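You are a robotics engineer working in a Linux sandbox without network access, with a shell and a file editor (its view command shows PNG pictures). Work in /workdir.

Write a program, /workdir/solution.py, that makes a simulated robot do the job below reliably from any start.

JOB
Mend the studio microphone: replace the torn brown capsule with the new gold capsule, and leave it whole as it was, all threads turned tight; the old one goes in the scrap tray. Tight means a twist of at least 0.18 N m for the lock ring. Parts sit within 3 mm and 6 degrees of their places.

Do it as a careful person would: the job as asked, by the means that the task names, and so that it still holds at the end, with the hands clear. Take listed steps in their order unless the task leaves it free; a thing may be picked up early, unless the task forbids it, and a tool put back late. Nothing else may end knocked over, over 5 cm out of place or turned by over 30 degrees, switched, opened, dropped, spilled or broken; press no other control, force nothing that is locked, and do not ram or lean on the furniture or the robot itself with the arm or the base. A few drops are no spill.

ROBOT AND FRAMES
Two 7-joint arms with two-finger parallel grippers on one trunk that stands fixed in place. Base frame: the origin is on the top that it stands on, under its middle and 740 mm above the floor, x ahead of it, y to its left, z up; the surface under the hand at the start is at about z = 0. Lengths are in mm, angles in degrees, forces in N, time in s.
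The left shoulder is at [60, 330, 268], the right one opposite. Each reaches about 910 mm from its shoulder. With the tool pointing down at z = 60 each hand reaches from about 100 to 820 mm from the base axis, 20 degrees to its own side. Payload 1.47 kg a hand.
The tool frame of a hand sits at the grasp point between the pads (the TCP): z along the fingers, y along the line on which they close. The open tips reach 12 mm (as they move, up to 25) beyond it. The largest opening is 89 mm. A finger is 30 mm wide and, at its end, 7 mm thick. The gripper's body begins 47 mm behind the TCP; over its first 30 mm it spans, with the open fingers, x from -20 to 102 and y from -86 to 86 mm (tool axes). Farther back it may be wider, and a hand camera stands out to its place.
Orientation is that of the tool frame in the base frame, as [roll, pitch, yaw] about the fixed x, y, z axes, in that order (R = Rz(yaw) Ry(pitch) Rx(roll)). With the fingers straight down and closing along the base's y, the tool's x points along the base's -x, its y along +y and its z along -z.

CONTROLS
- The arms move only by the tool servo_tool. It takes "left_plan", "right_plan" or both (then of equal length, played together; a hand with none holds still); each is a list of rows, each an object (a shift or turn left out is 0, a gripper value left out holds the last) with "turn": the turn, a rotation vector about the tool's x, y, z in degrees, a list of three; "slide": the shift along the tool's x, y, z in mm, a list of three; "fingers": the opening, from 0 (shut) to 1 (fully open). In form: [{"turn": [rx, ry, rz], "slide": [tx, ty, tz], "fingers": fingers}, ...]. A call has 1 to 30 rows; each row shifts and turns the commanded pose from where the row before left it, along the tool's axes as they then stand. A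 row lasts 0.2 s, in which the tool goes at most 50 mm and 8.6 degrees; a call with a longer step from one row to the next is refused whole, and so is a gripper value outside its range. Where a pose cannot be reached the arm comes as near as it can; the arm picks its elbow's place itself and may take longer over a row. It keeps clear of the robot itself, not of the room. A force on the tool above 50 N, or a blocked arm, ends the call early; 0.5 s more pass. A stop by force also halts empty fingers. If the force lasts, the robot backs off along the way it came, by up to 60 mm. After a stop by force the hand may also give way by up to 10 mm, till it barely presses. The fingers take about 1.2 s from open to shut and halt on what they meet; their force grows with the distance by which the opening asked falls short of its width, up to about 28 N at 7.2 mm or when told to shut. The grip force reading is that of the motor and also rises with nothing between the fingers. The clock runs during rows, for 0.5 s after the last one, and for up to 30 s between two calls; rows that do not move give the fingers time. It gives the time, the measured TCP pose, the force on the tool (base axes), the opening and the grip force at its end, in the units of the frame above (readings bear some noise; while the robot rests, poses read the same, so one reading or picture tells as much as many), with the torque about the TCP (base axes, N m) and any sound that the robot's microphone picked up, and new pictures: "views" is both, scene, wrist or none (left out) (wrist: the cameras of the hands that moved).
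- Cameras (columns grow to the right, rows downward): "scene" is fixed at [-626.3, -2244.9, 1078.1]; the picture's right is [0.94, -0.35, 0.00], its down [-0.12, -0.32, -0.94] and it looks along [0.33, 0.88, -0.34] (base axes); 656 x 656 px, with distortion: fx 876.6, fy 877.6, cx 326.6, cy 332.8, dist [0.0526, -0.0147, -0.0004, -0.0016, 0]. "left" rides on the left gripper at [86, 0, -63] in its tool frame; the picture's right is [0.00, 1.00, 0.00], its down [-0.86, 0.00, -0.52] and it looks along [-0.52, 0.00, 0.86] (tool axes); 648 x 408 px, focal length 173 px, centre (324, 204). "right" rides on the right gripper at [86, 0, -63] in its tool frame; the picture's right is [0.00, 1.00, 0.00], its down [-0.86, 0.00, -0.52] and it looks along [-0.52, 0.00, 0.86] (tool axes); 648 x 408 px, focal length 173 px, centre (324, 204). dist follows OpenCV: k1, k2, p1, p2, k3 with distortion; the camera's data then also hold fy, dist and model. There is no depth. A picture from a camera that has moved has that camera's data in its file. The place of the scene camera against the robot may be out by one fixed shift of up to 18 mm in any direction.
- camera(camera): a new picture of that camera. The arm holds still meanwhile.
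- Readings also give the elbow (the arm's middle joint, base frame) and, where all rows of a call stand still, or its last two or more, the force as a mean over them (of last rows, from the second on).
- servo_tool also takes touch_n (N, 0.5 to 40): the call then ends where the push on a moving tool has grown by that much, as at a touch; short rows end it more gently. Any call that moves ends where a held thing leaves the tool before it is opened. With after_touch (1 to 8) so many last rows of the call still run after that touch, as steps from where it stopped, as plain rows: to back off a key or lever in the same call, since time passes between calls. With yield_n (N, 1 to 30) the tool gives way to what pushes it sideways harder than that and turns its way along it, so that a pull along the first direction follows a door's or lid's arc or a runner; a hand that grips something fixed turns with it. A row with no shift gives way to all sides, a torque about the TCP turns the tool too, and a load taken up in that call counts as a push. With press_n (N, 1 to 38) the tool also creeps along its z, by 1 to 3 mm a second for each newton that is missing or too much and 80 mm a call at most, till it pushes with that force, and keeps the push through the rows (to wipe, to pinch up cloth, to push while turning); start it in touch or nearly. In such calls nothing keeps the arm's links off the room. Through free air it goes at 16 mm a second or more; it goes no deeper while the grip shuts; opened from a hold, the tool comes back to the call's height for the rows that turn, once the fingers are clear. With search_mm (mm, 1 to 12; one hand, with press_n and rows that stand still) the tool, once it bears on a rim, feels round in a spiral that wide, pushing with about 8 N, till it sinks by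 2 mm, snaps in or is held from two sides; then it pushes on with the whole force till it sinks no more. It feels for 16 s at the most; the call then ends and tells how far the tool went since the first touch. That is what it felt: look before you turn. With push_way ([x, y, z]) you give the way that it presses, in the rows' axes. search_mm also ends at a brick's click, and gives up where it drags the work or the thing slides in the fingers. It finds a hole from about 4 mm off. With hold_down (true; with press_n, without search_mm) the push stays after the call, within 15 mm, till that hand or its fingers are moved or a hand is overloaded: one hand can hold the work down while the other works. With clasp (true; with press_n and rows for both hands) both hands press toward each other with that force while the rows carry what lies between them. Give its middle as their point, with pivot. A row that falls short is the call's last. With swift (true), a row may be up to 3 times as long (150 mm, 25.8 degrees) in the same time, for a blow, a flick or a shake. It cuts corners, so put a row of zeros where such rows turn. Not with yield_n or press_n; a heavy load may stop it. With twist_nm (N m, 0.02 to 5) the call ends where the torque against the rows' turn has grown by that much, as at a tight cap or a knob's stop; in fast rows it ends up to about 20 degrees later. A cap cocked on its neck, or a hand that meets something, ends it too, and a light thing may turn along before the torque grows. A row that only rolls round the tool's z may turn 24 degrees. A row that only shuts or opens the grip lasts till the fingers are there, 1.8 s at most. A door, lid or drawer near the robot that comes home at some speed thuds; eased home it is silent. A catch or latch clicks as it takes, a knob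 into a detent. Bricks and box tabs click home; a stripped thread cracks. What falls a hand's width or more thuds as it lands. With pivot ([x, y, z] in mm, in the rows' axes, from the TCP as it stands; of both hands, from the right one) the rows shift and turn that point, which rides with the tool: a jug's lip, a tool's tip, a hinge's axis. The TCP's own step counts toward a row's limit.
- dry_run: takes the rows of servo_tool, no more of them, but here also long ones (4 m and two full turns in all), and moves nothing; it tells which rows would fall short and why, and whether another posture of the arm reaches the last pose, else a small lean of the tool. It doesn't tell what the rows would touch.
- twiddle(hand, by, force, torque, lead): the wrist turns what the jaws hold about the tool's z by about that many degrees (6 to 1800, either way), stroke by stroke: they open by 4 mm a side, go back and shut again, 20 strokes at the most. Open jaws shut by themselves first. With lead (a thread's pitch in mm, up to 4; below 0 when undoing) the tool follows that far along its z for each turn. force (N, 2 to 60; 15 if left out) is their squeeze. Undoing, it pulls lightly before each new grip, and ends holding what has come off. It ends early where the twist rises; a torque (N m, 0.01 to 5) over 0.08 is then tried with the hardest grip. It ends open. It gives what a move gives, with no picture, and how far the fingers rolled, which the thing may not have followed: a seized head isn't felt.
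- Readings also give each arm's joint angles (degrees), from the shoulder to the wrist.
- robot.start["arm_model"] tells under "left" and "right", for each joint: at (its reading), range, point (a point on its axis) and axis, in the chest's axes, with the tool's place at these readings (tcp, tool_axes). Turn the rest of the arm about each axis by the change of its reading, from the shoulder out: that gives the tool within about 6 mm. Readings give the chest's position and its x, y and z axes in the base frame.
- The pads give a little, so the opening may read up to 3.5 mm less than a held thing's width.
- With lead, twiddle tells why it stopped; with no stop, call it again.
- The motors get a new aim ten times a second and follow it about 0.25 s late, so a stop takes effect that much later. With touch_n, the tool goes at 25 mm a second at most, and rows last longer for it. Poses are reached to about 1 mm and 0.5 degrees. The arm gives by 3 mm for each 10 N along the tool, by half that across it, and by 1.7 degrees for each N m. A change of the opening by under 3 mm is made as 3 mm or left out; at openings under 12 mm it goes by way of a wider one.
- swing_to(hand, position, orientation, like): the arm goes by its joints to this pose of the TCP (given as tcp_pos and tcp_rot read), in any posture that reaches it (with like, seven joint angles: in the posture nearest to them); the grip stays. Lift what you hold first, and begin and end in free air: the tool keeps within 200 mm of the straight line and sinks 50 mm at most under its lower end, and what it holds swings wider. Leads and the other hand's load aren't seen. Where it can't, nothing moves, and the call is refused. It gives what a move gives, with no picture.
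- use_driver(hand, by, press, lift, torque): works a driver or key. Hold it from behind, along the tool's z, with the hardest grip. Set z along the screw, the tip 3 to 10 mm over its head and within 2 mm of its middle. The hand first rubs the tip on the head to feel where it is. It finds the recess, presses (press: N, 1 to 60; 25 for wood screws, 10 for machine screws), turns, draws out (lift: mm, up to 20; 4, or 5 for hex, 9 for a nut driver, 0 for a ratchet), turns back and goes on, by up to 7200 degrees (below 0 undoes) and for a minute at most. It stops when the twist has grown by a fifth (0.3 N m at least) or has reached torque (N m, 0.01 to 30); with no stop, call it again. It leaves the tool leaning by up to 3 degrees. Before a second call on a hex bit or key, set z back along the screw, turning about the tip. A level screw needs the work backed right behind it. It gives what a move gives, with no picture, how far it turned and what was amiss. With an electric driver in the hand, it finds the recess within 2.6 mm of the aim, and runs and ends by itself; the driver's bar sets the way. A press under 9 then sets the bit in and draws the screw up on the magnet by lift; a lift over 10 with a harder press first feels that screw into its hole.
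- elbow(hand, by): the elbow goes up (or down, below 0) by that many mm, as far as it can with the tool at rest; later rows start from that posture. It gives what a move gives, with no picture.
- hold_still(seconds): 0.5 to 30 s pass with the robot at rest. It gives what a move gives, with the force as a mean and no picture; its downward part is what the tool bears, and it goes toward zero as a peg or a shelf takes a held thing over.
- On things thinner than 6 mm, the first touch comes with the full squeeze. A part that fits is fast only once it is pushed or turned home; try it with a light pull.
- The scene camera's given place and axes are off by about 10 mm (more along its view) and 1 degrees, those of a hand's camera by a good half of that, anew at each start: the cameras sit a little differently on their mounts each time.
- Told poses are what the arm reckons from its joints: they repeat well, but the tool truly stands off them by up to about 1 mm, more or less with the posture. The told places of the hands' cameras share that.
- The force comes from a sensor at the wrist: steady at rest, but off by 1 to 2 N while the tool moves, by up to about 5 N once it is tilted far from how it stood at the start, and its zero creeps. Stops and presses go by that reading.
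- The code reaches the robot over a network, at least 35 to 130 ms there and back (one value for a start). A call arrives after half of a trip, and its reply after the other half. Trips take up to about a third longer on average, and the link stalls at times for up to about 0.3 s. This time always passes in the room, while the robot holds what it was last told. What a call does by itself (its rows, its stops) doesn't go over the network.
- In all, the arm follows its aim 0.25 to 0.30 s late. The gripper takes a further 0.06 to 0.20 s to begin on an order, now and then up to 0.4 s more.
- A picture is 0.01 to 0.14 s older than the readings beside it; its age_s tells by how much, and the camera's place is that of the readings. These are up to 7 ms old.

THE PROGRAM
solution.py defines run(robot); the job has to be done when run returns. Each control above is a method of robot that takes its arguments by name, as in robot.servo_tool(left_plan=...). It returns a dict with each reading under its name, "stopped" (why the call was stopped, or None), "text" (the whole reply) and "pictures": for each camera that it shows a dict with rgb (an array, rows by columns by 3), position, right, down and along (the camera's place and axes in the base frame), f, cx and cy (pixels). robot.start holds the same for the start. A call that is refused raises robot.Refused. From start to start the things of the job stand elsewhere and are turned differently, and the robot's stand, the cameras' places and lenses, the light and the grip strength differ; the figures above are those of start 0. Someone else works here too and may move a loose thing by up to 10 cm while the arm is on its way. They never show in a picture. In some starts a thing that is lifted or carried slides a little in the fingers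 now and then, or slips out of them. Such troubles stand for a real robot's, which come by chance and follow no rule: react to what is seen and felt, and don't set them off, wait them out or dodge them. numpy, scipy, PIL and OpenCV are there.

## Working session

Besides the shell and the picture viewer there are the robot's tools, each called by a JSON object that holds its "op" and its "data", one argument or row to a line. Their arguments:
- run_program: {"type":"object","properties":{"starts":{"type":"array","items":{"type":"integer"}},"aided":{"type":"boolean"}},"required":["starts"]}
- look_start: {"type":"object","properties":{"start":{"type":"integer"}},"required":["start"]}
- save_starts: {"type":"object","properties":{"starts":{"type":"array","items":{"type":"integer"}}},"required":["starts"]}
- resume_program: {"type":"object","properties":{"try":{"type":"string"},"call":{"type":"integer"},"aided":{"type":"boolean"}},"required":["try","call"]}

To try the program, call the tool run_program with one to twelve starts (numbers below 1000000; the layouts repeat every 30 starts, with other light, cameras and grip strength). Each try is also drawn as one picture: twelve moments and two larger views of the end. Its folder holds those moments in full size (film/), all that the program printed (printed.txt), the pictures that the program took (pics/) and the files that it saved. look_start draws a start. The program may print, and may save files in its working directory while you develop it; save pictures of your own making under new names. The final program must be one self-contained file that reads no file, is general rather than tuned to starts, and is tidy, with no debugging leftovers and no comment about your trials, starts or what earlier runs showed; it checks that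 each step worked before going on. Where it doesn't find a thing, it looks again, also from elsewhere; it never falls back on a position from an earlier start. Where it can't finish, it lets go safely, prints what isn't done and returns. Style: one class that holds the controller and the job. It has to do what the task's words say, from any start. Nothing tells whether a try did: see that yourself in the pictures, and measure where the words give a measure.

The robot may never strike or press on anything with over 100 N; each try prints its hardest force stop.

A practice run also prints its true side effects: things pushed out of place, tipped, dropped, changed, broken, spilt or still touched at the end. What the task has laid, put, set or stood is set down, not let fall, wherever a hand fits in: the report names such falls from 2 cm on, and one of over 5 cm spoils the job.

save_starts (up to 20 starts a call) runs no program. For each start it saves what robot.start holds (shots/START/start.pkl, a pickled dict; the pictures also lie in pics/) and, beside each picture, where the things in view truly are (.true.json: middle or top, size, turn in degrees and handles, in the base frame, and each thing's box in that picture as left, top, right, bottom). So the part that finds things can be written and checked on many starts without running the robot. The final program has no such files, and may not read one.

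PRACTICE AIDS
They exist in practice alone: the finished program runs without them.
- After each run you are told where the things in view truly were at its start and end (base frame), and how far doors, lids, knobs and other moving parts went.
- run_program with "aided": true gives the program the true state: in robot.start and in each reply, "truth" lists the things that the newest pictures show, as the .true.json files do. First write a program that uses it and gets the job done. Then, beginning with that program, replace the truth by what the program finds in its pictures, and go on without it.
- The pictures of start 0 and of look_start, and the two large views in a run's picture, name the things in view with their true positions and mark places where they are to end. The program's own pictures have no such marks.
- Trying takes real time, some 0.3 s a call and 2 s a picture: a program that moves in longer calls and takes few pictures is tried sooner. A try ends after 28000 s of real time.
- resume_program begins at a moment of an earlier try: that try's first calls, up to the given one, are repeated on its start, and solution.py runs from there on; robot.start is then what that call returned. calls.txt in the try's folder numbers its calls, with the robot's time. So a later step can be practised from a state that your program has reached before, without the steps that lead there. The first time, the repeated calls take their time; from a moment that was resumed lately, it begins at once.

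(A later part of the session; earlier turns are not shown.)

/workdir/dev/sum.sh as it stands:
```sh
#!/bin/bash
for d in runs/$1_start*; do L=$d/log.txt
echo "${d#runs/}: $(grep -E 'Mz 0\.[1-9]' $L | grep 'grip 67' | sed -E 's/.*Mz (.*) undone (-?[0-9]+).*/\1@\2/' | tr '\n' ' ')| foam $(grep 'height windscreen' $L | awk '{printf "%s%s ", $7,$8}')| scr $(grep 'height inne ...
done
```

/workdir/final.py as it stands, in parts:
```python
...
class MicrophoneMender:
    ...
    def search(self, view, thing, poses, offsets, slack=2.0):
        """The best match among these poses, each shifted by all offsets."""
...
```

{"op": "run_program", "data": {
  "starts": [26000,26101,26202,26303,26404,26505,26606,26707,26808,26909,27010,27111]
}}

```text
start 26000: the program ran to its end; ended at 609 s after 419 calls; force stops 0; side effects: none; picture: runs/037_start26000/film.png
truly, at the start (base frame, mm): windscreen middle [305.0, 80.0, 199.0], turned -90.0 degrees; new gold capsule middle [325.0, 210.0, 44.0], turned -90.0 degrees; lock ring middle [305.0, 80.0, 151.0], turned -90.0 degrees; mic scrap top [380.0, -110.0, 16.0], turned -90.0 degrees; studio microphone middle [305.0, 80.0, 90.0], turned -90.0 degrees; microphone leaflet middle [584.0, 207.0, 133.0], turned -92.0 degrees; microphone board middle [305.0, 80.0, 16.0], turned -90.0 degrees; scrap tray middle [380.0, -110.0, 23.0], turned -90.0 degrees
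truly, at the end (base frame, mm): windscreen middle [305.0, 81.0, 199.0], turned -91.0 degrees; new gold capsule middle [305.0, 81.0, 181.0], turned -91.0 degrees; lock ring middle [305.0, 81.0, 151.0], turned 171.0 degrees; torn brown capsule middle [381.0, -111.0, 20.0], turned -97.0 degrees; mic scrap top [380.0, -110.0, 16.0], turned -90.0 degrees; studio microphone middle [305.0, 81.0, 90.0], turned -91.0 degrees; microphone board middle [305.0, 80.0, 16.0], turned -90.0 degrees; scrap tray middle [380.0, -110.0, 23.0], turned -90.0 degrees; microphone leaflet middle [584.0, 207.0, 133.0], turned -92.0 degrees
The microphone is mended.

start 26101: the program ran to its end; ended at 577 s after 384 calls; force stops 0; side effects: none; picture: runs/037_start26101/film.png
truly, at the start (base frame, mm): head basket middle [305.0, 80.0, 185.0], turned -90.0 degrees; windscreen middle [305.0, 80.0, 199.0], turned -90.0 degrees; new gold capsule middle [325.0, 210.0, 44.0], turned -90.0 degrees; lock ring middle [305.0, 80.0, 151.0], turned -90.0 degrees; mic scrap top [380.0, -110.0, 16.0], turned -90.0 degrees; studio microphone middle [305.0, 80.0, 90.0], turned -90.0 degrees; scrap tray middle [380.0, -110.0, 23.0], turned -90.0 degrees; microphone board middle [305.0, 80.0, 16.0], turned -90.0 degrees
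truly, at the end (base frame, mm): head basket middle [305.0, 79.0, 185.0], turned -91.0 degrees; windscreen middle [304.0, 79.0, 199.0], turned -86.0 degrees; new gold capsule middle [305.0, 79.0, 181.0], turned -90.0 degrees; lock ring middle [305.0, 79.0, 151.0], turned 171.0 degrees; torn brown capsule middle [384.0, -114.0, 20.0], turned -95.0 degrees; mic scrap top [380.0, -110.0, 16.0], turned -90.0 degrees; studio microphone middle [305.0, 79.0, 90.0], turned -90.0 degrees; microphone board middle [305.0, 80.0, 16.0], turned -90.0 degrees; scrap tray middle [380.0, -110.0, 23.0], turned -90.0 degrees; microphone leaflet middle [582.0, 242.0, 133.0], turned -92.0 degrees
The microphone is mended.

start 26202: the program ran to its end; ended at 557 s after 381 calls; force stops 0; side effects: none; picture: runs/037_start26202/film.png
truly, at the start (base frame, mm): windscreen middle [305.0, 80.0, 199.0], turned -90.0 degrees; new gold capsule middle [325.0, 210.0, 44.0], turned -90.0 degrees; lock ring middle [305.0, 80.0, 151.0], turned -90.0 degrees; mic scrap top [380.0, -110.0, 16.0], turned -90.0 degrees; scrap tray middle [380.0, -110.0, 23.0], turned -90.0 degrees; studio microphone middle [305.0, 80.0, 90.0], turned -90.0 degrees
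truly, at the end (base frame, mm): windscreen middle [305.0, 80.0, 199.0], turned -88.0 degrees; new gold capsule middle [306.0, 80.0, 181.0], turned -90.0 degrees; lock ring middle [306.0, 80.0, 151.0], turned 174.0 degrees; torn brown capsule middle [385.0, -114.0, 20.0], turned -85.0 degrees; mic scrap top [380.0, -110.0, 16.0], turned -90.0 degrees; studio microphone middle [306.0, 80.0, 90.0], turned -89.0 degrees; microphone board middle [305.0, 80.0, 16.0], turned -90.0 degrees; scrap tray middle [380.0, -110.0, 23.0], turned -90.0 degrees; microphone leaflet middle [571.0, 285.0, 133.0], turned -91.0 degrees
The microphone is mended.

start 26303: the program ran to its end; ended at 561 s after 390 calls; force stops 0; side effects: none; picture: runs/037_start26303/film.png
truly, at the start (base frame, mm): head basket middle [305.0, 80.0, 185.0], turned -90.0 degrees; windscreen middle [305.0, 80.0, 199.0], turned -90.0 degrees; new gold capsule middle [325.0, 210.0, 44.0], turned -90.0 degrees; lock ring middle [305.0, 80.0, 151.0], turned -90.0 degrees; mic scrap top [380.0, -110.0, 16.0], turned -90.0 degrees; microphone leaflet middle [567.0, 207.0, 133.0], turned -89.0 degrees; studio microphone middle [305.0, 80.0, 90.0], turned -90.0 degrees; microphone board middle [305.0, 80.0, 16.0], turned -90.0 degrees; scrap tray middle [380.0, -110.0, 23.0], turned -90.0 degrees
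truly, at the end (base frame, mm): head basket middle [306.0, 80.0, 185.0], turned -119.0 degrees; windscreen middle [306.0, 80.0, 199.0], turned -62.0 degrees; new gold capsule middle [305.0, 80.0, 181.0], turned -91.0 degrees; lock ring middle [305.0, 80.0, 151.0], turned 171.0 degrees; torn brown capsule middle [388.0, -113.0, 20.0], turned -88.0 degrees; mic scrap top [380.0, -110.0, 16.0], turned -90.0 degrees; studio microphone middle [305.0, 80.0, 90.0], turned -91.0 degrees; microphone board middle [305.0, 80.0, 16.0], turned -90.0 degrees; scrap tray middle [380.0, -110.0, 23.0], turned -90.0 degrees; microphone leaflet middle [567.0, 207.0, 133.0], turned -89.0 degrees
The microphone is mended.

start 26404: the program ran to its end; ended at 582 s after 386 calls; force stops 0; side effects: none; picture: runs/037_start26404/film.png
truly, at the start (base frame, mm): windscreen middle [305.0, 80.0, 199.0], turned -90.0 degrees; new gold capsule middle [325.0, 210.0, 44.0], turned -90.0 degrees; lock ring middle [305.0, 80.0, 151.0], turned -90.0 degrees; mic scrap top [380.0, -110.0, 16.0], turned -90.0 degrees; studio microphone middle [305.0, 80.0, 90.0], turned -90.0 degrees; scrap tray middle [380.0, -110.0, 23.0], turned -90.0 degrees; microphone leaflet middle [564.0, 263.0, 133.0], turned -90.0 degrees; microphone board middle [305.0, 80.0, 16.0], turned -90.0 degrees
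truly, at the end (base frame, mm): windscreen middle [306.0, 80.0, 199.0], turned -89.0 degrees; new gold capsule middle [305.0, 80.0, 181.0], turned -88.0 degrees; lock ring middle [305.0, 80.0, 151.0], turned 170.0 degrees; torn brown capsule middle [385.0, -110.0, 20.0], turned -83.0 degrees; mic scrap top [380.0, -110.0, 16.0], turned -90.0 degrees; studio microphone middle [305.0, 80.0, 90.0], turned -91.0 degrees; microphone board middle [305.0, 80.0, 16.0], turned -90.0 degrees; scrap tray middle [380.0, -110.0, 23.0], turned -90.0 degrees; microphone leaflet middle [564.0, 263.0, 133.0], turned -90.0 degrees
The microphone is mended.

start 26505: the program ran to its end; ended at 546 s after 382 calls; force stops 0; side effects: none; picture: runs/037_start26505/film.png
truly, at the start (base frame, mm): windscreen middle [305.0, -20.0, 199.0], turned -90.0 degrees; new gold capsule middle [325.0, 110.0, 44.0], turned -90.0 degrees; lock ring middle [305.0, -20.0, 151.0], turned -90.0 degrees; mic scrap top [380.0, -210.0, 16.0], turned -90.0 degrees; studio microphone middle [305.0, -20.0, 90.0], turned -90.0 degrees; microphone leaflet middle [589.0, 160.0, 133.0], turned -90.0 degrees; microphone board middle [305.0, -20.0, 16.0], turned -90.0 degrees; scrap tray middle [380.0, -210.0, 23.0], turned -90.0 degrees
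truly, at the end (base frame, mm): windscreen middle [304.0, -20.0, 199.0], turned -90.0 degrees; new gold capsule middle [305.0, -20.0, 181.0], turned -89.0 degrees; lock ring middle [305.0, -20.0, 151.0], turned 173.0 degrees; torn brown capsule middle [383.0, -211.0, 20.0], turned -85.0 degrees; mic scrap top [380.0, -210.0, 16.0], turned -90.0 degrees; studio microphone middle [305.0, -20.0, 90.0], turned -91.0 degrees; microphone board middle [305.0, -20.0, 16.0], turned -90.0 degrees; scrap tray middle [380.0, -210.0, 23.0], turned -90.0 degrees; microphone leaflet middle [589.0, 160.0, 133.0], turned -90.0 degrees
The microphone is mended.

start 26606: the program ran to its end; ended at 570 s after 385 calls; force stops 0; side effects: none; picture: runs/037_start26606/film.png
truly, at the start (base frame, mm): head basket middle [305.0, 80.0, 185.0], turned -90.0 degrees; windscreen middle [305.0, 80.0, 199.0], turned -90.0 degrees; new gold capsule middle [325.0, 210.0, 44.0], turned -90.0 degrees; lock ring middle [305.0, 80.0, 151.0], turned -90.0 degrees; mic scrap top [380.0, -110.0, 16.0], turned -90.0 degrees; studio microphone middle [305.0, 80.0, 90.0], turned -90.0 degrees; scrap tray middle [380.0, -110.0, 23.0], turned -90.0 degrees
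truly, at the end (base frame, mm): head basket middle [305.0, 80.0, 185.0], turned -90.0 degrees; windscreen middle [305.0, 80.0, 199.0], turned -92.0 degrees; new gold capsule middle [305.0, 80.0, 181.0], turned -90.0 degrees; lock ring middle [305.0, 80.0, 151.0], turned 170.0 degrees; torn brown capsule middle [384.0, -113.0, 20.0], turned -98.0 degrees; mic scrap top [380.0, -110.0, 16.0], turned -90.0 degrees; studio microphone middle [305.0, 80.0, 90.0], turned -91.0 degrees; microphone board middle [305.0, 80.0, 16.0], turned -90.0 degrees; scrap tray middle [380.0, -110.0, 23.0], turned -90.0 degrees; microphone leaflet middle [576.0, 282.0, 133.0], turned -94.0 degrees
The microphone is mended.

start 26707: the program ran to its end; ended at 572 s after 376 calls; force stops 0; side effects: none; picture: runs/037_start26707/film.png
truly, at the start (base frame, mm): head basket middle [305.0, 80.0, 185.0], turned -90.0 degrees; windscreen middle [305.0, 80.0, 199.0], turned -90.0 degrees; new gold capsule middle [325.0, 210.0, 44.0], turned -90.0 degrees; lock ring middle [305.0, 80.0, 151.0], turned -90.0 degrees; mic scrap top [380.0, -110.0, 16.0], turned -90.0 degrees; microphone leaflet middle [573.0, 226.0, 133.0], turned -88.0 degrees; studio microphone middle [305.0, 80.0, 90.0], turned -90.0 degrees; microphone board middle [305.0, 80.0, 16.0], turned -90.0 degrees; scrap tray middle [380.0, -110.0, 23.0], turned -90.0 degrees
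truly, at the end (base frame, mm): head basket middle [305.0, 80.0, 185.0], turned -90.0 degrees; windscreen middle [305.0, 79.0, 199.0], turned -88.0 degrees; new gold capsule middle [305.0, 80.0, 181.0], turned -90.0 degrees; lock ring middle [305.0, 80.0, 151.0], turned 170.0 degrees; torn brown capsule middle [387.0, -114.0, 20.0], turned -88.0 degrees; mic scrap top [380.0, -110.0, 16.0], turned -90.0 degrees; studio microphone middle [305.0, 80.0, 90.0], turned -91.0 degrees; microphone board middle [305.0, 80.0, 16.0], turned -90.0 degrees; scrap tray middle [380.0, -110.0, 23.0], turned -90.0 degrees; microphone leaflet middle [573.0, 226.0, 133.0], turned -88.0 degrees
The microphone is mended.

start 26808: the program ran to its end; ended at 589 s after 399 calls; force stops 0; side effects: none; picture: runs/037_start26808/film.png
truly, at the start (base frame, mm): windscreen middle [305.0, 80.0, 199.0], turned -90.0 degrees; new gold capsule middle [325.0, 210.0, 44.0], turned -90.0 degrees; lock ring middle [305.0, 80.0, 151.0], turned -90.0 degrees; mic scrap top [380.0, -110.0, 16.0], turned -90.0 degrees; studio microphone middle [305.0, 80.0, 90.0], turned -90.0 degrees; scrap tray middle [380.0, -110.0, 23.0], turned -90.0 degrees; microphone leaflet middle [592.0, 278.0, 133.0], turned -90.0 degrees; microphone board middle [305.0, 80.0, 16.0], turned -90.0 degrees
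truly, at the end (base frame, mm): windscreen middle [306.0, 80.0, 199.0], turned -92.0 degrees; new gold capsule middle [305.0, 80.0, 181.0], turned -89.0 degrees; lock ring middle [305.0, 80.0, 151.0], turned 171.0 degrees; torn brown capsule middle [386.0, -112.0, 20.0], turned -86.0 degrees; mic scrap top [380.0, -110.0, 16.0], turned -90.0 degrees; studio microphone middle [305.0, 80.0, 90.0], turned -90.0 degrees; microphone board middle [305.0, 80.0, 16.0], turned -90.0 degrees; scrap tray middle [380.0, -110.0, 23.0], turned -90.0 degrees; microphone leaflet middle [592.0, 278.0, 133.0], turned -90.0 degrees
The microphone is mended.

start 26909: the program ran to its end; ended at 565 s after 394 calls; force stops 0; side effects: none; picture: runs/037_start26909/film.png
truly, at the start (base frame, mm): windscreen middle [305.0, 80.0, 199.0], turned -90.0 degrees; new gold capsule middle [325.0, 210.0, 44.0], turned -90.0 degrees; lock ring middle [305.0, 80.0, 151.0], turned -90.0 degrees; mic scrap top [380.0, -110.0, 16.0], turned -90.0 degrees; studio microphone middle [305.0, 80.0, 90.0], turned -90.0 degrees; scrap tray middle [380.0, -110.0, 23.0], turned -90.0 degrees; microphone leaflet middle [578.0, 251.0, 133.0], turned -93.0 degrees
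truly, at the end (base frame, mm): windscreen middle [305.0, 80.0, 199.0], turned -91.0 degrees; new gold capsule middle [305.0, 80.0, 181.0], turned -90.0 degrees; lock ring middle [305.0, 80.0, 151.0], turned 172.0 degrees; torn brown capsule middle [386.0, -109.0, 20.0], turned -82.0 degrees; mic scrap top [380.0, -110.0, 16.0], turned -90.0 degrees; studio microphone middle [305.0, 80.0, 90.0], turned -91.0 degrees; microphone board middle [305.0, 80.0, 16.0], turned -90.0 degrees; scrap tray middle [380.0, -110.0, 23.0], turned -90.0 degrees; microphone leaflet middle [578.0, 251.0, 133.0], turned -93.0 degrees
The microphone is mended.

start 27010: the program ran to its end; ended at 585 s after 401 calls; force stops 0; side effects: none; picture: runs/037_start27010/film.png
truly, at the start (base frame, mm): windscreen middle [305.0, 30.0, 199.0], turned -90.0 degrees; new gold capsule middle [325.0, 160.0, 44.0], turned -90.0 degrees; lock ring middle [305.0, 30.0, 151.0], turned -90.0 degrees; mic scrap top [380.0, -160.0, 16.0], turned -90.0 degrees; studio microphone middle [305.0, 30.0, 90.0], turned -90.0 degrees; scrap tray middle [380.0, -160.0, 23.0], turned -90.0 degrees; microphone board middle [305.0, 30.0, 16.0], turned -90.0 degrees; microphone leaflet middle [574.0, 201.0, 133.0], turned -87.0 degrees
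truly, at the end (base frame, mm): windscreen middle [304.0, 30.0, 199.0], turned -85.0 degrees; new gold capsule middle [304.0, 30.0, 181.0], turned -90.0 degrees; lock ring middle [304.0, 30.0, 151.0], turned 171.0 degrees; torn brown capsule middle [387.0, -161.0, 20.0], turned -87.0 degrees; mic scrap top [380.0, -160.0, 16.0], turned -90.0 degrees; studio microphone middle [304.0, 30.0, 90.0], turned -90.0 degrees; microphone board middle [305.0, 30.0, 16.0], turned -90.0 degrees; scrap tray middle [380.0, -160.0, 23.0], turned -90.0 degrees; microphone leaflet middle [574.0, 201.0, 133.0], turned -87.0 degrees
The microphone is mended.

start 27111: the program ran to its end; ended at 686 s after 486 calls; force stops 0; side effects: none; picture: runs/037_start27111/film.png
truly, at the start (base frame, mm): windscreen middle [305.0, 80.0, 199.0], turned -90.0 degrees; new gold capsule middle [325.0, 210.0, 44.0], turned -90.0 degrees; lock ring middle [305.0, 80.0, 151.0], turned -90.0 degrees; mic scrap top [380.0, -110.0, 16.0], turned -90.0 degrees; studio microphone middle [305.0, 80.0, 90.0], turned -90.0 degrees; scrap tray middle [380.0, -110.0, 23.0], turned -90.0 degrees; microphone board middle [305.0, 80.0, 16.0], turned -90.0 degrees; microphone leaflet middle [579.0, 253.0, 133.0], turned -87.0 degrees
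truly, at the end (base frame, mm): windscreen middle [305.0, 80.0, 199.0], turned -89.0 degrees; new gold capsule middle [305.0, 80.0, 181.0], turned -89.0 degrees; lock ring middle [305.0, 80.0, 151.0], turned 171.0 degrees; torn brown capsule middle [380.0, -112.0, 20.0], turned -86.0 degrees; mic scrap top [380.0, -110.0, 16.0], turned -90.0 degrees; studio microphone middle [305.0, 80.0, 90.0], turned -90.0 degrees; microphone board middle [305.0, 80.0, 16.0], turned -90.0 degrees; scrap tray middle [380.0, -110.0, 23.0], turned -90.0 degrees; microphone leaflet middle [579.0, 253.0, 133.0], turned -87.0 degrees
The microphone is mended.
```

```bash
cd /workdir; dev/sum.sh 037; cat > dev/mv.py <<'E'
import sys,re,glob
for d in sorted(glob.glob(f'runs/{sys.argv[1]}_start*')):
    L=open(d+'/log.txt').read().splitlines()
    for name in ('inner screen','windscreen','head basket','scrap tray','gold capsule in its holder'):
        P=[]
        for l in L:
            m=re.search(r'^(\d+) .*spot '+name+r' (near|wide) \[(.*)\] q(.*) ',l)
            if m and int(m[1])>40: P.append((int(m[1]),*[float(x) for x in m[3].split()][:2],m[4]))
        if len(P)>1 and max(abs(p[1]-P[0][1])+abs(p[2]-P[0][2]) for p in P)>4: print(d[5:],name,P[:6])
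E
python3 dev/mv.py 037; grep -h -E "holder near|height gold|feed -1.5|slot yaw" runs/037_start27111/log.txt | cut -c1-130; grep -h "holder near" runs/037*/log.txt | awk '{$1="";$2="";$3="";print}' | sed 's/spot gold capsule in its holder near//' | paste - - 
```

```text
037_start26000: 0.29@-12 | foam -2.2q0.84 0.7q0.74 0.3q0.79 -0.5q0.81 | scr 0.6q0.56 -1.5q0.84 | pull 15.6 push 21.3 cling 1.6 | pecks 7 | minq q0.71 lit 0.16 
037_start26101: 0.28@-10 | foam -6.2q0.79 -1.2q0.70 -1.2q0.88 -1.0q0.87 | scr 0.1q0.64 0.2q0.81 | pull 14.9 push 18.4 cling 1.3 | pecks 1 | minq q0.72 lit 0.16 
037_start26202: 0.28@-10 | foam -0.9q0.85 0.8q0.62 0.3q0.78 -0.3q0.87 | scr 0.1q0.67 -0.2q0.87 | pull 19.2 push 31.5 cling 1.1 | pecks 1 | minq q0.74 lit 0.16 
037_start26303: 0.29@-12 | foam -1.4q0.81 2.2q0.89 2.0q0.85 -0.2q0.83 | scr 1.0q0.72 -0.2q0.83 | pull 17.9 push 18.8 cling 1.0 | pecks 2 | minq None lit 0.17 
037_start26404: 0.31@-12 | foam -2.9q0.81 -1.2q0.82 -5.6q0.77 -0.0q0.87 | scr -0.9q0.59 -1.2q0.81 | pull 17.9 push 16.1 cling 1.0 | pecks 2 | minq q0.81 lit 0.17 
037_start26505: 0.28@-10 | foam -4.8q0.86 0.5q0.69 0.2q0.81 -0.8q0.87 | scr -1.2q0.61 -0.8q0.78 | pull 20.4 push 27.9 cling 1.3 | pecks 1 | minq q0.72 lit 0.16 
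037_start26606: 0.30@-11 | foam -4.7q0.91 1.3q0.66 -0.4q0.80 -0.1q0.89 | scr 0.3q0.50 -0.8q0.82 | pull 12.1 push 24.2 cling 1.5 | pecks 2 | minq q0.73 lit 0.16 
037_start26707: 0.28@-8 | foam -5.1q0.71 -3.8q0.81 -4.4q0.88 -0.7q0.90 | scr -0.0q0.47 0.4q0.85 | pull 20.2 push 30.2 cling 1.2 | pecks 1 | minq q0.75 lit 0.17 
037_start26808: 0.28@-10 | foam -0.5q0.64 1.2q0.71 -0.1q0.80 0.3q0.81 | scr 0.0q0.52 -0.9q0.81 | pull 14.5 push 22.4 cling 1.3 | pecks 2 | minq q0.72 lit 0.16 
037_start26909: 0.29@-9 | foam -3.5q0.84 -0.8q0.80 -0.8q0.93 -1.1q0.80 | scr -0.3q0.68 0.9q0.84 | pull 21.5 push 21.8 cling 1.1 | pecks 1 | minq None lit 0.17 
037_start27010: 0.31@-10 | foam -6.4q0.78 -1.3q0.81 -3.1q0.86 -1.3q0.91 | scr -0.0q0.56 -0.5q0.85 | pull 19.2 push 21.8 cling 1.9 | pecks 1 | minq q0.79 lit 0.16 
037_start27111: 0.30@-10 | foam -3.4q0.79 1.0q0.76 1.1q0.82 -0.5q0.82 | scr -0.3q0.56 -0.5q0.79 | pull 18.2 push 23.1 cling 1.4 | pecks 11 | minq q0.75 lit 0.17 
037_start26303 windscreen [(75, 205.1, 161.0, '0.84'), (523, 206.3, 161.7, '0.84'), (524, 257.6, 182.8, '0.92'), (529, 257.4, 182.3, '0.94')]
037_start26909 windscreen [(75, 204.9, 2.4, '0.82'), (530, 205.1, 2.7, '0.83'), (531, 226.2, -63.7, '0.82'), (535, 225.7, -64.2, '0.78')]
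242 c148 s19 slot yaw 0.0 
292 c192 s25 spot gold capsule in its holder near [326.  209.3  -0.2] q0.89 
293 c194 s26 spot gold capsule in its holder near [326.6 209.6  -0.3] q0.89 
308 c206 s28 height gold capsule err -0.1 q0.77  tcp [304.7  79.1 227.7]
318 c215 s28 feed -1.5 True 206.9:0.1 204.4:0.2 203.5:0.2 202.6:0.2 202.1:3.1
331 c226 s28 feed -1.5 True 206.7:0.2 205.4:0.1 203.3:0.2 202.3:0.4 201.8:3.4
341 c235 s28 feed -1.5 True 206.3:0.1 205.5:0.1 203.2:0.3 202.1:0.1 201.9:2.3
351 c244 s28 feed -1.5 True 206.6:0.0 205.3:0.1 203.2:0.1 202.1:0.1 201.8:2.4
362 c254 s28 feed -1.5 True 206.5:0.1 205.4:0.4 203.2:0.1 202.2:0.1 202.0:2.3
374 c265 s28 feed -1.5 True 206.4:0.1 205.4:0.2 203.3:0.2 201.9:0.2 201.6:3.1
384 c274 s28 feed -1.5 True 206.2:0.2 205.1:0.1 203.8:0.1 201.8:0.5 201.7:2.9
394 c283 s28 feed -1.5 True 206.8:0.2 205.6:0.1 203.1:0.1 202.0:0.2 202.0:2.4
404 c292 s28 feed -1.5 True 206.6:0.1 205.6:0.2 203.3:0.4 202.3:0.4 201.9:3.8
416 c303 s28 feed -1.5 True 206.6:0.2 205.5:0.1 203.3:0.2 202.3:0.3 202.3:4.4
431 c316 s28 feed -1.5 True 203.7:0.4 202.3:0.2 200.3:0.4 199.5:0.6 197.0:0.4 196.6:1.3 196.5:3.7
    [325.7 211.5 0.7] q0.91	    [326. 211.7 0.4] q0.89
    [324.6 210.2 -0.1] q0.91	    [323.6 210. 0.5] q0.85
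    [325.7 209.8 0.3] q0.83	    [325.4 209.7 -0.1] q0.83
    [325.6 211. -0.1] q0.78	    [325.5 210.9 0. ] q0.83
    [324.3 210.4 0.5] q0.83	    [324.1 210.6 0.3] q0.82
    [325.3 109.6 0.2] q0.82	    [324.8 109.8 -0.7] q0.86
    [326.2 210.5 0.4] q0.83	    [326.7 210.8 0.4] q0.84
    [326.6 209.1 0.3] q0.85	    [326.2 209.5 -0.4] q0.75
    [325.7 210.5 -0.2] q0.92	    [325.1 210.6 -0. ] q0.91
    [324.6 210.7 0. ] q0.93	    [324.5 210.6 -0.4] q0.92
    [323.5 160.5 0.6] q0.89	    [324.4 161.1 0.2] q0.94
    [326. 209.3 -0.2] q0.89	    [326.6 209.6 -0.3] q0.89
```

```bash
cd /workdir; python3 - <<'E'
import glob,re,numpy as np
x, y = np.mgrid[-2.4:2.41:1.2, -3.6:3.61:1.2]
G=sorted(np.c_[x.ravel(),y.ravel()],key=np.linalg.norm)
for d in sorted(glob.glob('runs/03[12457]_start*')):
    T=open(d+'/log.txt').read()
    n=T.count('feed -1.5')
    if n>1:
        h=re.findall(r'holder near \[(.*?)\]',T)[-1].split()
        M=re.search(r'microphone \[(.*?)\]',T)[1].split()
        g=re.findall(r'grip 0 27\.\d .*\[(.*?)\]',T)[-1].split()
        e=re.findall(r'grip 48 4\d\.\d .*\[(.*?)\]',T)[-1].split()
        print(d[5:],n,G[n-1].round(1),'holder',h[:2],'grip',g[:2],'mic',M[:2],'end',e[:2])
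E
```

```text
031_start48 11 [0.  2.4] holder ['325.2', '210.8'] grip ['325.6', '210.9'] mic ['304.6', '80.1'] end ['305.5', '82.8']
031_start55 5 [ 0.  -1.2] holder ['324.6', '160.7'] grip ['324.8', '161.1'] mic ['304.7', '30.6'] end ['303.6', '30.8']
031_start66 8 [ 1.2 -1.2] holder ['326.2', '210.9'] grip ['326.2', '211.3'] mic ['305.3', '79.8'] end ['305.1', '82.4']
032_start2203 2 [0.  1.2] holder ['324.3', '312.1'] grip ['324.5', '312.2'] mic ['304.7', '181.2'] end ['304.6', '182.1']
032_start9910 2 [0.  1.2] holder ['323.5', '160.8'] grip ['323.', '160.6'] mic ['304.5', '30.4'] end ['303.9', '31.1']
034_start19044 11 [0.  2.4] holder ['326.8', '260.8'] grip ['326.4', '261.'] mic ['305.1', '130.4'] end ['305.2', '132.7']
034_start21067 4 [-1.2 -0. ] holder ['325.', '211.7'] grip ['324.4', '211.'] mic ['305.1', '81.3'] end ['304.2', '82.']
035_start24405 3 [ 1.2 -0. ] holder ['325.9', '110.6'] grip ['325.7', '110.3'] mic ['305.6', '-19.6'] end ['307.1', '-19.9']
035_start24708 11 [0.  2.4] holder ['323.4', '211.'] grip ['323.7', '211.'] mic ['303.9', '80.5'] end ['304.1', '82.7']
035_start24910 2 [0.  1.2] holder ['324.8', '161.4'] grip ['324.2', '161.7'] mic ['305.', '30.3'] end ['305.1', '31.5']
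037_start26000 7 [-1.2  1.2] holder ['326.', '211.7'] grip ['325.9', '211.7'] mic ['305.9', '80.9'] end ['305.', '81.8']
037_start26303 2 [0.  1.2] holder ['325.5', '210.9'] grip ['325.3', '210.6'] mic ['305.', '80.2'] end ['304.8', '81.5']
037_start26404 2 [0.  1.2] holder ['324.1', '210.6'] grip ['323.9', '210.9'] mic ['304.6', '80.3'] end ['304.5', '81.8']
037_start26606 2 [0.  1.2] holder ['326.7', '210.8'] grip ['327.3', '210.3'] mic ['306.3', '79.8'] end ['306.6', '80.3']
037_start26808 2 [0.  1.2] holder ['325.1', '210.6'] grip ['325.2', '210.6'] mic ['305.1', '80.'] end ['305.3', '81.3']
037_start27111 11 [0.  2.4] holder ['326.6', '209.6'] grip ['326.2', '209.8'] mic ['305.4', '79.'] end ['305.7', '81.6']
```

```bash
cd /workdir; python3 - <<'E'
import glob,re,numpy as np
R=[]
for d in sorted(glob.glob('runs/03[12457]_start*')):
    T=open(d+'/log.txt').read()
    n=T.count('feed -1.5')
    if not n: continue
    f=lambda s:np.array([float(v) for v in s.replace(',',' ').split()[:2]])
    M=f(re.search(r'microphone \[(.*?)\]',T)[1])
    p=f(re.search(r"pop'\].*?\[(.*?)\]",T)[1])
    e=f(re.findall(r'grip 48 4\d\.\d .*\[(.*?)\]',T)[-1])
    h=f(re.findall(r'grip 0 27\.\d .*\[(.*?)\]',T)[-1])
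    R.append(np.r_[n,p-M,e-M,h-M-[20,130]])
R=np.array(R); np.set_printoptions(precision=1,suppress=True,linewidth=200)
print('n  pop-M  end-M  holdergrip-M'); print(R[R[:,0]>1]); O=R[R[:,0]==1]; print('first-peck: mean',O.mean(0),'sd',O.std(0),len(O))
print('corr y', np.corrcoef(R[:,[2,4,6]].T).round(2), 'corr x', np.corrcoef(R[:,[1,3,5]].T).round(2))
E
```

```text
n  pop-M  end-M  holdergrip-M
[[11.   0.5  1.5  0.9  2.7  1.   0.8]
 [ 5.   1.1  2.2 -1.1  0.2  0.1  0.5]
 [ 8.  -0.5  1.3 -0.2  2.6  0.9  1.5]
 [ 2.   1.4  0.3 -0.1  0.9 -0.2  1. ]
 [ 2.   1.2  1.5 -0.6  0.7 -1.5  0.2]
 [11.   0.6  2.2  0.1  2.3  1.3  0.6]
 [ 4.   0.4  4.8 -0.9  0.7 -0.7 -0.3]
 [ 3.   1.5  0.2  1.5 -0.3  0.1 -0.1]
 [11.   1.4  1.6  0.2  2.2 -0.2  0.5]
 [ 2.   1.5  2.5  0.1  1.2 -0.8  1.4]
 [ 7.   1.3  2.  -0.9  0.9  0.   0.8]
 [ 2.   0.7  0.2 -0.2  1.3  0.3  0.4]
 [ 2.   0.8  1.9 -0.1  1.5 -0.7  0.6]
 [ 2.   1.2  1.8  0.3  0.5  1.   0.5]
 [ 2.   1.1  1.4  0.2  1.3  0.1  0.6]
 [11.   2.   1.7  0.3  2.6  0.8  0.8]]
first-peck: mean [1.  0.8 1.5 0.1 0.2 0.1 0.4] sd [0.  0.7 0.8 0.5 0.3 0.6 0.4] 43
corr y [[ 1.   0.1 -0. ]
 [ 0.1  1.   0.4]
 [-0.   0.4  1. ]] corr x [[ 1.   0.1 -0.1]
 [ 0.1  1.   0.3]
 [-0.1  0.3  1. ]]
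```

{"op": "run_program", "data": {
  "starts": [30000,30033,30065,30096,30128,30159,30191,30223,30254,30286,30317,30349]
}}

```text
start 30000: the program ran to its end; ended at 585 s after 393 calls; force stops 0; side effects: none; picture: runs/038_start30000/film.png
truly, at the start (base frame, mm): windscreen middle [305.0, 80.0, 199.0], turned -90.0 degrees; new gold capsule middle [325.0, 210.0, 44.0], turned -90.0 degrees; lock ring middle [305.0, 80.0, 151.0], turned -90.0 degrees; mic scrap top [380.0, -110.0, 16.0], turned -90.0 degrees; studio microphone middle [305.0, 80.0, 90.0], turned -90.0 degrees; scrap tray middle [380.0, -110.0, 23.0], turned -90.0 degrees; microphone leaflet middle [571.0, 282.0, 133.0], turned -88.0 degrees
truly, at the end (base frame, mm): windscreen middle [305.0, 80.0, 199.0], turned -86.0 degrees; new gold capsule middle [305.0, 80.0, 181.0], turned -92.0 degrees; lock ring middle [305.0, 80.0, 151.0], turned 171.0 degrees; torn brown capsule middle [381.0, -112.0, 20.0], turned -91.0 degrees; mic scrap top [380.0, -110.0, 16.0], turned -90.0 degrees; studio microphone middle [305.0, 80.0, 90.0], turned -90.0 degrees; microphone board middle [305.0, 80.0, 16.0], turned -90.0 degrees; scrap tray middle [380.0, -110.0, 23.0], turned -90.0 degrees; microphone leaflet middle [571.0, 282.0, 133.0], turned -88.0 degrees
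The microphone is mended.

start 30033: the program ran to its end; ended at 587 s after 407 calls; force stops 0; side effects: none; picture: runs/038_start30033/film.png
truly, at the start (base frame, mm): windscreen middle [305.0, 80.0, 199.0], turned -90.0 degrees; new gold capsule middle [325.0, 210.0, 44.0], turned -90.0 degrees; lock ring middle [305.0, 80.0, 151.0], turned -90.0 degrees; mic scrap top [380.0, -110.0, 16.0], turned -90.0 degrees; studio microphone middle [305.0, 80.0, 90.0], turned -90.0 degrees; scrap tray middle [380.0, -110.0, 23.0], turned -90.0 degrees; microphone board middle [305.0, 80.0, 16.0], turned -90.0 degrees; microphone leaflet middle [578.0, 266.0, 133.0], turned -87.0 degrees
truly, at the end (base frame, mm): windscreen middle [305.0, 80.0, 199.0], turned -91.0 degrees; new gold capsule middle [305.0, 80.0, 181.0], turned -90.0 degrees; lock ring middle [305.0, 80.0, 151.0], turned 170.0 degrees; torn brown capsule middle [378.0, -115.0, 20.0], turned -85.0 degrees; mic scrap top [380.0, -110.0, 16.0], turned -90.0 degrees; studio microphone middle [305.0, 80.0, 90.0], turned -89.0 degrees; microphone board middle [305.0, 80.0, 16.0], turned -90.0 degrees; scrap tray middle [380.0, -110.0, 23.0], turned -90.0 degrees; microphone leaflet middle [578.0, 266.0, 133.0], turned -87.0 degrees
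The microphone is mended.

start 30065: the program ran to its end; ended at 586 s after 411 calls; force stops 0; side effects: none; picture: runs/038_start30065/film.png
truly, at the start (base frame, mm): windscreen middle [305.0, 180.0, 199.0], turned -90.0 degrees; new gold capsule middle [325.0, 310.0, 44.0], turned -90.0 degrees; lock ring middle [305.0, 180.0, 151.0], turned -90.0 degrees; mic scrap top [380.0, -10.0, 16.0], turned -90.0 degrees; studio microphone middle [305.0, 180.0, 90.0], turned -90.0 degrees; scrap tray middle [380.0, -10.0, 23.0], turned -90.0 degrees; microphone board middle [305.0, 180.0, 16.0], turned -90.0 degrees; microphone leaflet middle [574.0, 371.0, 133.0], turned -89.0 degrees
truly, at the end (base frame, mm): windscreen middle [305.0, 181.0, 199.0], turned -91.0 degrees; new gold capsule middle [305.0, 180.0, 181.0], turned -91.0 degrees; lock ring middle [305.0, 180.0, 151.0], turned 171.0 degrees; torn brown capsule middle [379.0, -8.0, 20.0], turned -85.0 degrees; mic scrap top [380.0, -10.0, 16.0], turned -90.0 degrees; studio microphone middle [305.0, 180.0, 90.0], turned -90.0 degrees; microphone board middle [305.0, 180.0, 16.0], turned -90.0 degrees; scrap tray middle [380.0, -10.0, 23.0], turned -90.0 degrees; microphone leaflet middle [574.0, 371.0, 133.0], turned -89.0 degrees
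Trying again: the torn capsule does not come out
 The microphone is mended.

start 30096: the program ran to its end; ended at 576 s after 396 calls; force stops 0; side effects: none; picture: runs/038_start30096/film.png
truly, at the start (base frame, mm): windscreen middle [305.0, 80.0, 199.0], turned -90.0 degrees; new gold capsule middle [325.0, 210.0, 44.0], turned -90.0 degrees; lock ring middle [305.0, 80.0, 151.0], turned -90.0 degrees; mic scrap top [380.0, -110.0, 16.0], turned -90.0 degrees; studio microphone middle [305.0, 80.0, 90.0], turned -90.0 degrees; scrap tray middle [380.0, -110.0, 23.0], turned -90.0 degrees; microphone leaflet middle [576.0, 262.0, 133.0], turned -91.0 degrees; microphone board middle [305.0, 80.0, 16.0], turned -90.0 degrees
truly, at the end (base frame, mm): windscreen middle [304.0, 80.0, 199.0], turned -89.0 degrees; new gold capsule middle [305.0, 80.0, 181.0], turned -90.0 degrees; lock ring middle [305.0, 80.0, 151.0], turned 172.0 degrees; torn brown capsule middle [388.0, -114.0, 20.0], turned -96.0 degrees; mic scrap top [380.0, -110.0, 16.0], turned -90.0 degrees; studio microphone middle [305.0, 80.0, 90.0], turned -90.0 degrees; microphone board middle [305.0, 80.0, 16.0], turned -90.0 degrees; scrap tray middle [380.0, -110.0, 23.0], turned -90.0 degrees; microphone leaflet middle [576.0, 262.0, 133.0], turned -91.0 degrees
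The microphone is mended.

start 30128: the program ran to its end; ended at 541 s after 382 calls; force stops 0; side effects: none; picture: runs/038_start30128/film.png
truly, at the start (base frame, mm): windscreen middle [305.0, 80.0, 199.0], turned -90.0 degrees; new gold capsule middle [325.0, 210.0, 44.0], turned -90.0 degrees; lock ring middle [305.0, 80.0, 151.0], turned -90.0 degrees; mic scrap top [380.0, -110.0, 16.0], turned -90.0 degrees; microphone leaflet middle [577.0, 280.0, 133.0], turned -87.0 degrees; studio microphone middle [305.0, 80.0, 90.0], turned -90.0 degrees; microphone board middle [305.0, 80.0, 16.0], turned -90.0 degrees; scrap tray middle [380.0, -110.0, 23.0], turned -90.0 degrees
truly, at the end (base frame, mm): windscreen middle [305.0, 80.0, 199.0], turned -91.0 degrees; new gold capsule middle [306.0, 80.0, 181.0], turned -91.0 degrees; lock ring middle [306.0, 80.0, 151.0], turned 164.0 degrees; torn brown capsule middle [386.0, -110.0, 20.0], turned -86.0 degrees; mic scrap top [380.0, -110.0, 16.0], turned -90.0 degrees; studio microphone middle [306.0, 80.0, 90.0], turned -91.0 degrees; microphone board middle [305.0, 80.0, 16.0], turned -90.0 degrees; scrap tray middle [380.0, -110.0, 23.0], turned -90.0 degrees; microphone leaflet middle [577.0, 280.0, 133.0], turned -87.0 degrees
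The microphone is mended.

start 30159: the program ran to its end; ended at 553 s after 377 calls; force stops 0; side effects: none; picture: runs/038_start30159/film.png
truly, at the start (base frame, mm): windscreen middle [305.0, 80.0, 199.0], turned -90.0 degrees; new gold capsule middle [325.0, 210.0, 44.0], turned -90.0 degrees; lock ring middle [305.0, 80.0, 151.0], turned -90.0 degrees; mic scrap top [380.0, -110.0, 16.0], turned -90.0 degrees; studio microphone middle [305.0, 80.0, 90.0], turned -90.0 degrees; scrap tray middle [380.0, -110.0, 23.0], turned -90.0 degrees; microphone leaflet middle [568.0, 246.0, 133.0], turned -88.0 degrees; microphone board middle [305.0, 80.0, 16.0], turned -90.0 degrees
truly, at the end (base frame, mm): windscreen middle [305.0, 80.0, 199.0], turned -88.0 degrees; new gold capsule middle [305.0, 80.0, 181.0], turned -90.0 degrees; lock ring middle [305.0, 80.0, 151.0], turned 171.0 degrees; torn brown capsule middle [388.0, -111.0, 20.0], turned -84.0 degrees; mic scrap top [380.0, -110.0, 16.0], turned -90.0 degrees; studio microphone middle [305.0, 80.0, 90.0], turned -90.0 degrees; microphone board middle [305.0, 80.0, 16.0], turned -90.0 degrees; scrap tray middle [380.0, -110.0, 23.0], turned -90.0 degrees; microphone leaflet middle [568.0, 246.0, 133.0], turned -88.0 degrees
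The microphone is mended.

start 30191: the program ran to its end; ended at 535 s after 373 calls; force stops 0; side effects: none; picture: runs/038_start30191/film.png
truly, at the start (base frame, mm): windscreen middle [305.0, 80.0, 199.0], turned -90.0 degrees; new gold capsule middle [325.0, 210.0, 44.0], turned -90.0 degrees; lock ring middle [305.0, 80.0, 151.0], turned -90.0 degrees; mic scrap top [380.0, -110.0, 16.0], turned -90.0 degrees; studio microphone middle [305.0, 80.0, 90.0], turned -90.0 degrees; microphone leaflet middle [561.0, 284.0, 133.0], turned -90.0 degrees; scrap tray middle [380.0, -110.0, 23.0], turned -90.0 degrees; microphone board middle [305.0, 80.0, 16.0], turned -90.0 degrees
truly, at the end (base frame, mm): windscreen middle [305.0, 80.0, 199.0], turned -87.0 degrees; new gold capsule middle [305.0, 80.0, 181.0], turned -89.0 degrees; lock ring middle [305.0, 80.0, 151.0], turned 167.0 degrees; torn brown capsule middle [383.0, -109.0, 20.0], turned -85.0 degrees; mic scrap top [380.0, -110.0, 16.0], turned -90.0 degrees; studio microphone middle [305.0, 80.0, 90.0], turned -90.0 degrees; microphone board middle [305.0, 80.0, 16.0], turned -90.0 degrees; scrap tray middle [380.0, -110.0, 23.0], turned -90.0 degrees; microphone leaflet middle [561.0, 284.0, 133.0], turned -90.0 degrees
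The microphone is mended.

start 30223: the program ran to its end; ended at 557 s after 388 calls; force stops 0; side effects: none; picture: runs/038_start30223/film.png
truly, at the start (base frame, mm): windscreen middle [305.0, 180.0, 199.0], turned -90.0 degrees; new gold capsule middle [325.0, 310.0, 44.0], turned -90.0 degrees; lock ring middle [305.0, 180.0, 151.0], turned -90.0 degrees; mic scrap top [380.0, -10.0, 16.0], turned -90.0 degrees; studio microphone middle [305.0, 180.0, 90.0], turned -90.0 degrees; scrap tray middle [380.0, -10.0, 23.0], turned -90.0 degrees; microphone leaflet middle [588.0, 308.0, 133.0], turned -91.0 degrees; microphone board middle [305.0, 180.0, 16.0], turned -90.0 degrees
truly, at the end (base frame, mm): windscreen middle [305.0, 180.0, 199.0], turned -90.0 degrees; new gold capsule middle [305.0, 180.0, 181.0], turned -89.0 degrees; lock ring middle [305.0, 180.0, 151.0], turned 172.0 degrees; torn brown capsule middle [387.0, -12.0, 20.0], turned -95.0 degrees; mic scrap top [380.0, -10.0, 16.0], turned -90.0 degrees; studio microphone middle [305.0, 180.0, 90.0], turned -91.0 degrees; microphone board middle [305.0, 180.0, 16.0], turned -90.0 degrees; scrap tray middle [380.0, -10.0, 23.0], turned -90.0 degrees; microphone leaflet middle [588.0, 308.0, 133.0], turned -91.0 degrees
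The microphone is mended.

start 30254: the program ran to its end; ended at 600 s after 399 calls; force stops 0; side effects: none; picture: runs/038_start30254/film.png
truly, at the start (base frame, mm): head basket middle [305.0, 80.0, 185.0], turned -90.0 degrees; windscreen middle [305.0, 80.0, 199.0], turned -90.0 degrees; new gold capsule middle [325.0, 210.0, 44.0], turned -90.0 degrees; lock ring middle [305.0, 80.0, 151.0], turned -90.0 degrees; mic scrap top [380.0, -110.0, 16.0], turned -90.0 degrees; studio microphone middle [305.0, 80.0, 90.0], turned -90.0 degrees; scrap tray middle [380.0, -110.0, 23.0], turned -90.0 degrees; microphone leaflet middle [585.0, 267.0, 133.0], turned -92.0 degrees
truly, at the end (base frame, mm): windscreen middle [304.0, 81.0, 199.0], turned -89.0 degrees; new gold capsule middle [305.0, 80.0, 181.0], turned -89.0 degrees; lock ring middle [305.0, 80.0, 151.0], turned 171.0 degrees; torn brown capsule middle [384.0, -114.0, 20.0], turned -91.0 degrees; mic scrap top [380.0, -110.0, 16.0], turned -90.0 degrees; studio microphone middle [305.0, 80.0, 90.0], turned -91.0 degrees; microphone board middle [305.0, 80.0, 16.0], turned -90.0 degrees; scrap tray middle [380.0, -110.0, 23.0], turned -90.0 degrees; microphone leaflet middle [585.0, 267.0, 133.0], turned -92.0 degrees
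The microphone is mended.

start 30286: the program ran to its end; ended at 600 s after 399 calls; force stops 0; side effects: none; picture: runs/038_start30286/film.png
truly, at the start (base frame, mm): windscreen middle [305.0, 80.0, 199.0], turned -90.0 degrees; new gold capsule middle [325.0, 210.0, 44.0], turned -90.0 degrees; lock ring middle [305.0, 80.0, 151.0], turned -90.0 degrees; mic scrap top [380.0, -110.0, 16.0], turned -90.0 degrees; studio microphone middle [305.0, 80.0, 90.0], turned -90.0 degrees; microphone leaflet middle [572.0, 254.0, 133.0], turned -87.0 degrees; microphone board middle [305.0, 80.0, 16.0], turned -90.0 degrees; scrap tray middle [380.0, -110.0, 23.0], turned -90.0 degrees
truly, at the end (base frame, mm): windscreen middle [305.0, 80.0, 199.0], turned -87.0 degrees; new gold capsule middle [305.0, 80.0, 181.0], turned -90.0 degrees; lock ring middle [305.0, 80.0, 151.0], turned 173.0 degrees; torn brown capsule middle [383.0, -114.0, 20.0], turned -93.0 degrees; mic scrap top [380.0, -110.0, 16.0], turned -90.0 degrees; studio microphone middle [305.0, 80.0, 90.0], turned -90.0 degrees; microphone board middle [305.0, 80.0, 16.0], turned -90.0 degrees; scrap tray middle [380.0, -110.0, 23.0], turned -90.0 degrees; microphone leaflet middle [572.0, 254.0, 133.0], turned -87.0 degrees
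The microphone is mended.

start 30317: the program ran to its end; ended at 579 s after 402 calls; force stops 0; side effects: none; picture: runs/038_start30317/film.png
truly, at the start (base frame, mm): head basket middle [305.0, 80.0, 185.0], turned -90.0 degrees; windscreen middle [305.0, 80.0, 199.0], turned -90.0 degrees; new gold capsule middle [325.0, 210.0, 44.0], turned -90.0 degrees; lock ring middle [305.0, 80.0, 151.0], turned -90.0 degrees; mic scrap top [380.0, -110.0, 16.0], turned -90.0 degrees; studio microphone middle [305.0, 80.0, 90.0], turned -90.0 degrees; scrap tray middle [380.0, -110.0, 23.0], turned -90.0 degrees; microphone leaflet middle [567.0, 238.0, 133.0], turned -93.0 degrees; microphone board middle [305.0, 80.0, 16.0], turned -90.0 degrees
truly, at the end (base frame, mm): head basket middle [304.0, 80.0, 185.0], turned -93.0 degrees; windscreen middle [304.0, 80.0, 199.0], turned -89.0 degrees; new gold capsule middle [305.0, 80.0, 181.0], turned -90.0 degrees; lock ring middle [305.0, 80.0, 151.0], turned 171.0 degrees; torn brown capsule middle [382.0, -109.0, 20.0], turned -94.0 degrees; mic scrap top [380.0, -110.0, 16.0], turned -90.0 degrees; studio microphone middle [305.0, 80.0, 90.0], turned -91.0 degrees; microphone board middle [305.0, 80.0, 16.0], turned -90.0 degrees; scrap tray middle [380.0, -110.0, 23.0], turned -90.0 degrees; microphone leaflet middle [567.0, 238.0, 133.0], turned -93.0 degrees
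Trying again: the windscreen has slipped out
 The microphone is mended.

start 30349: the program ran to its end; ended at 567 s after 391 calls; force stops 0; side effects: none; picture: runs/038_start30349/film.png
truly, at the start (base frame, mm): windscreen middle [305.0, 80.0, 199.0], turned -90.0 degrees; new gold capsule middle [325.0, 210.0, 44.0], turned -90.0 degrees; lock ring middle [305.0, 80.0, 151.0], turned -90.0 degrees; mic scrap top [380.0, -110.0, 16.0], turned -90.0 degrees; studio microphone middle [305.0, 80.0, 90.0], turned -90.0 degrees; scrap tray middle [380.0, -110.0, 23.0], turned -90.0 degrees; microphone leaflet middle [583.0, 288.0, 133.0], turned -88.0 degrees; microphone board middle [305.0, 80.0, 16.0], turned -90.0 degrees
truly, at the end (base frame, mm): head basket middle [305.0, 81.0, 185.0], turned -91.0 degrees; windscreen middle [305.0, 81.0, 199.0], turned -87.0 degrees; new gold capsule middle [305.0, 81.0, 181.0], turned -91.0 degrees; lock ring middle [305.0, 81.0, 151.0], turned 172.0 degrees; torn brown capsule middle [388.0, -111.0, 20.0], turned -86.0 degrees; mic scrap top [380.0, -110.0, 16.0], turned -90.0 degrees; studio microphone middle [305.0, 81.0, 90.0], turned -91.0 degrees; microphone board middle [305.0, 80.0, 16.0], turned -90.0 degrees; scrap tray middle [380.0, -110.0, 23.0], turned -90.0 degrees; microphone leaflet middle [583.0, 288.0, 133.0], turned -88.0 degrees
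The microphone is mended.
```

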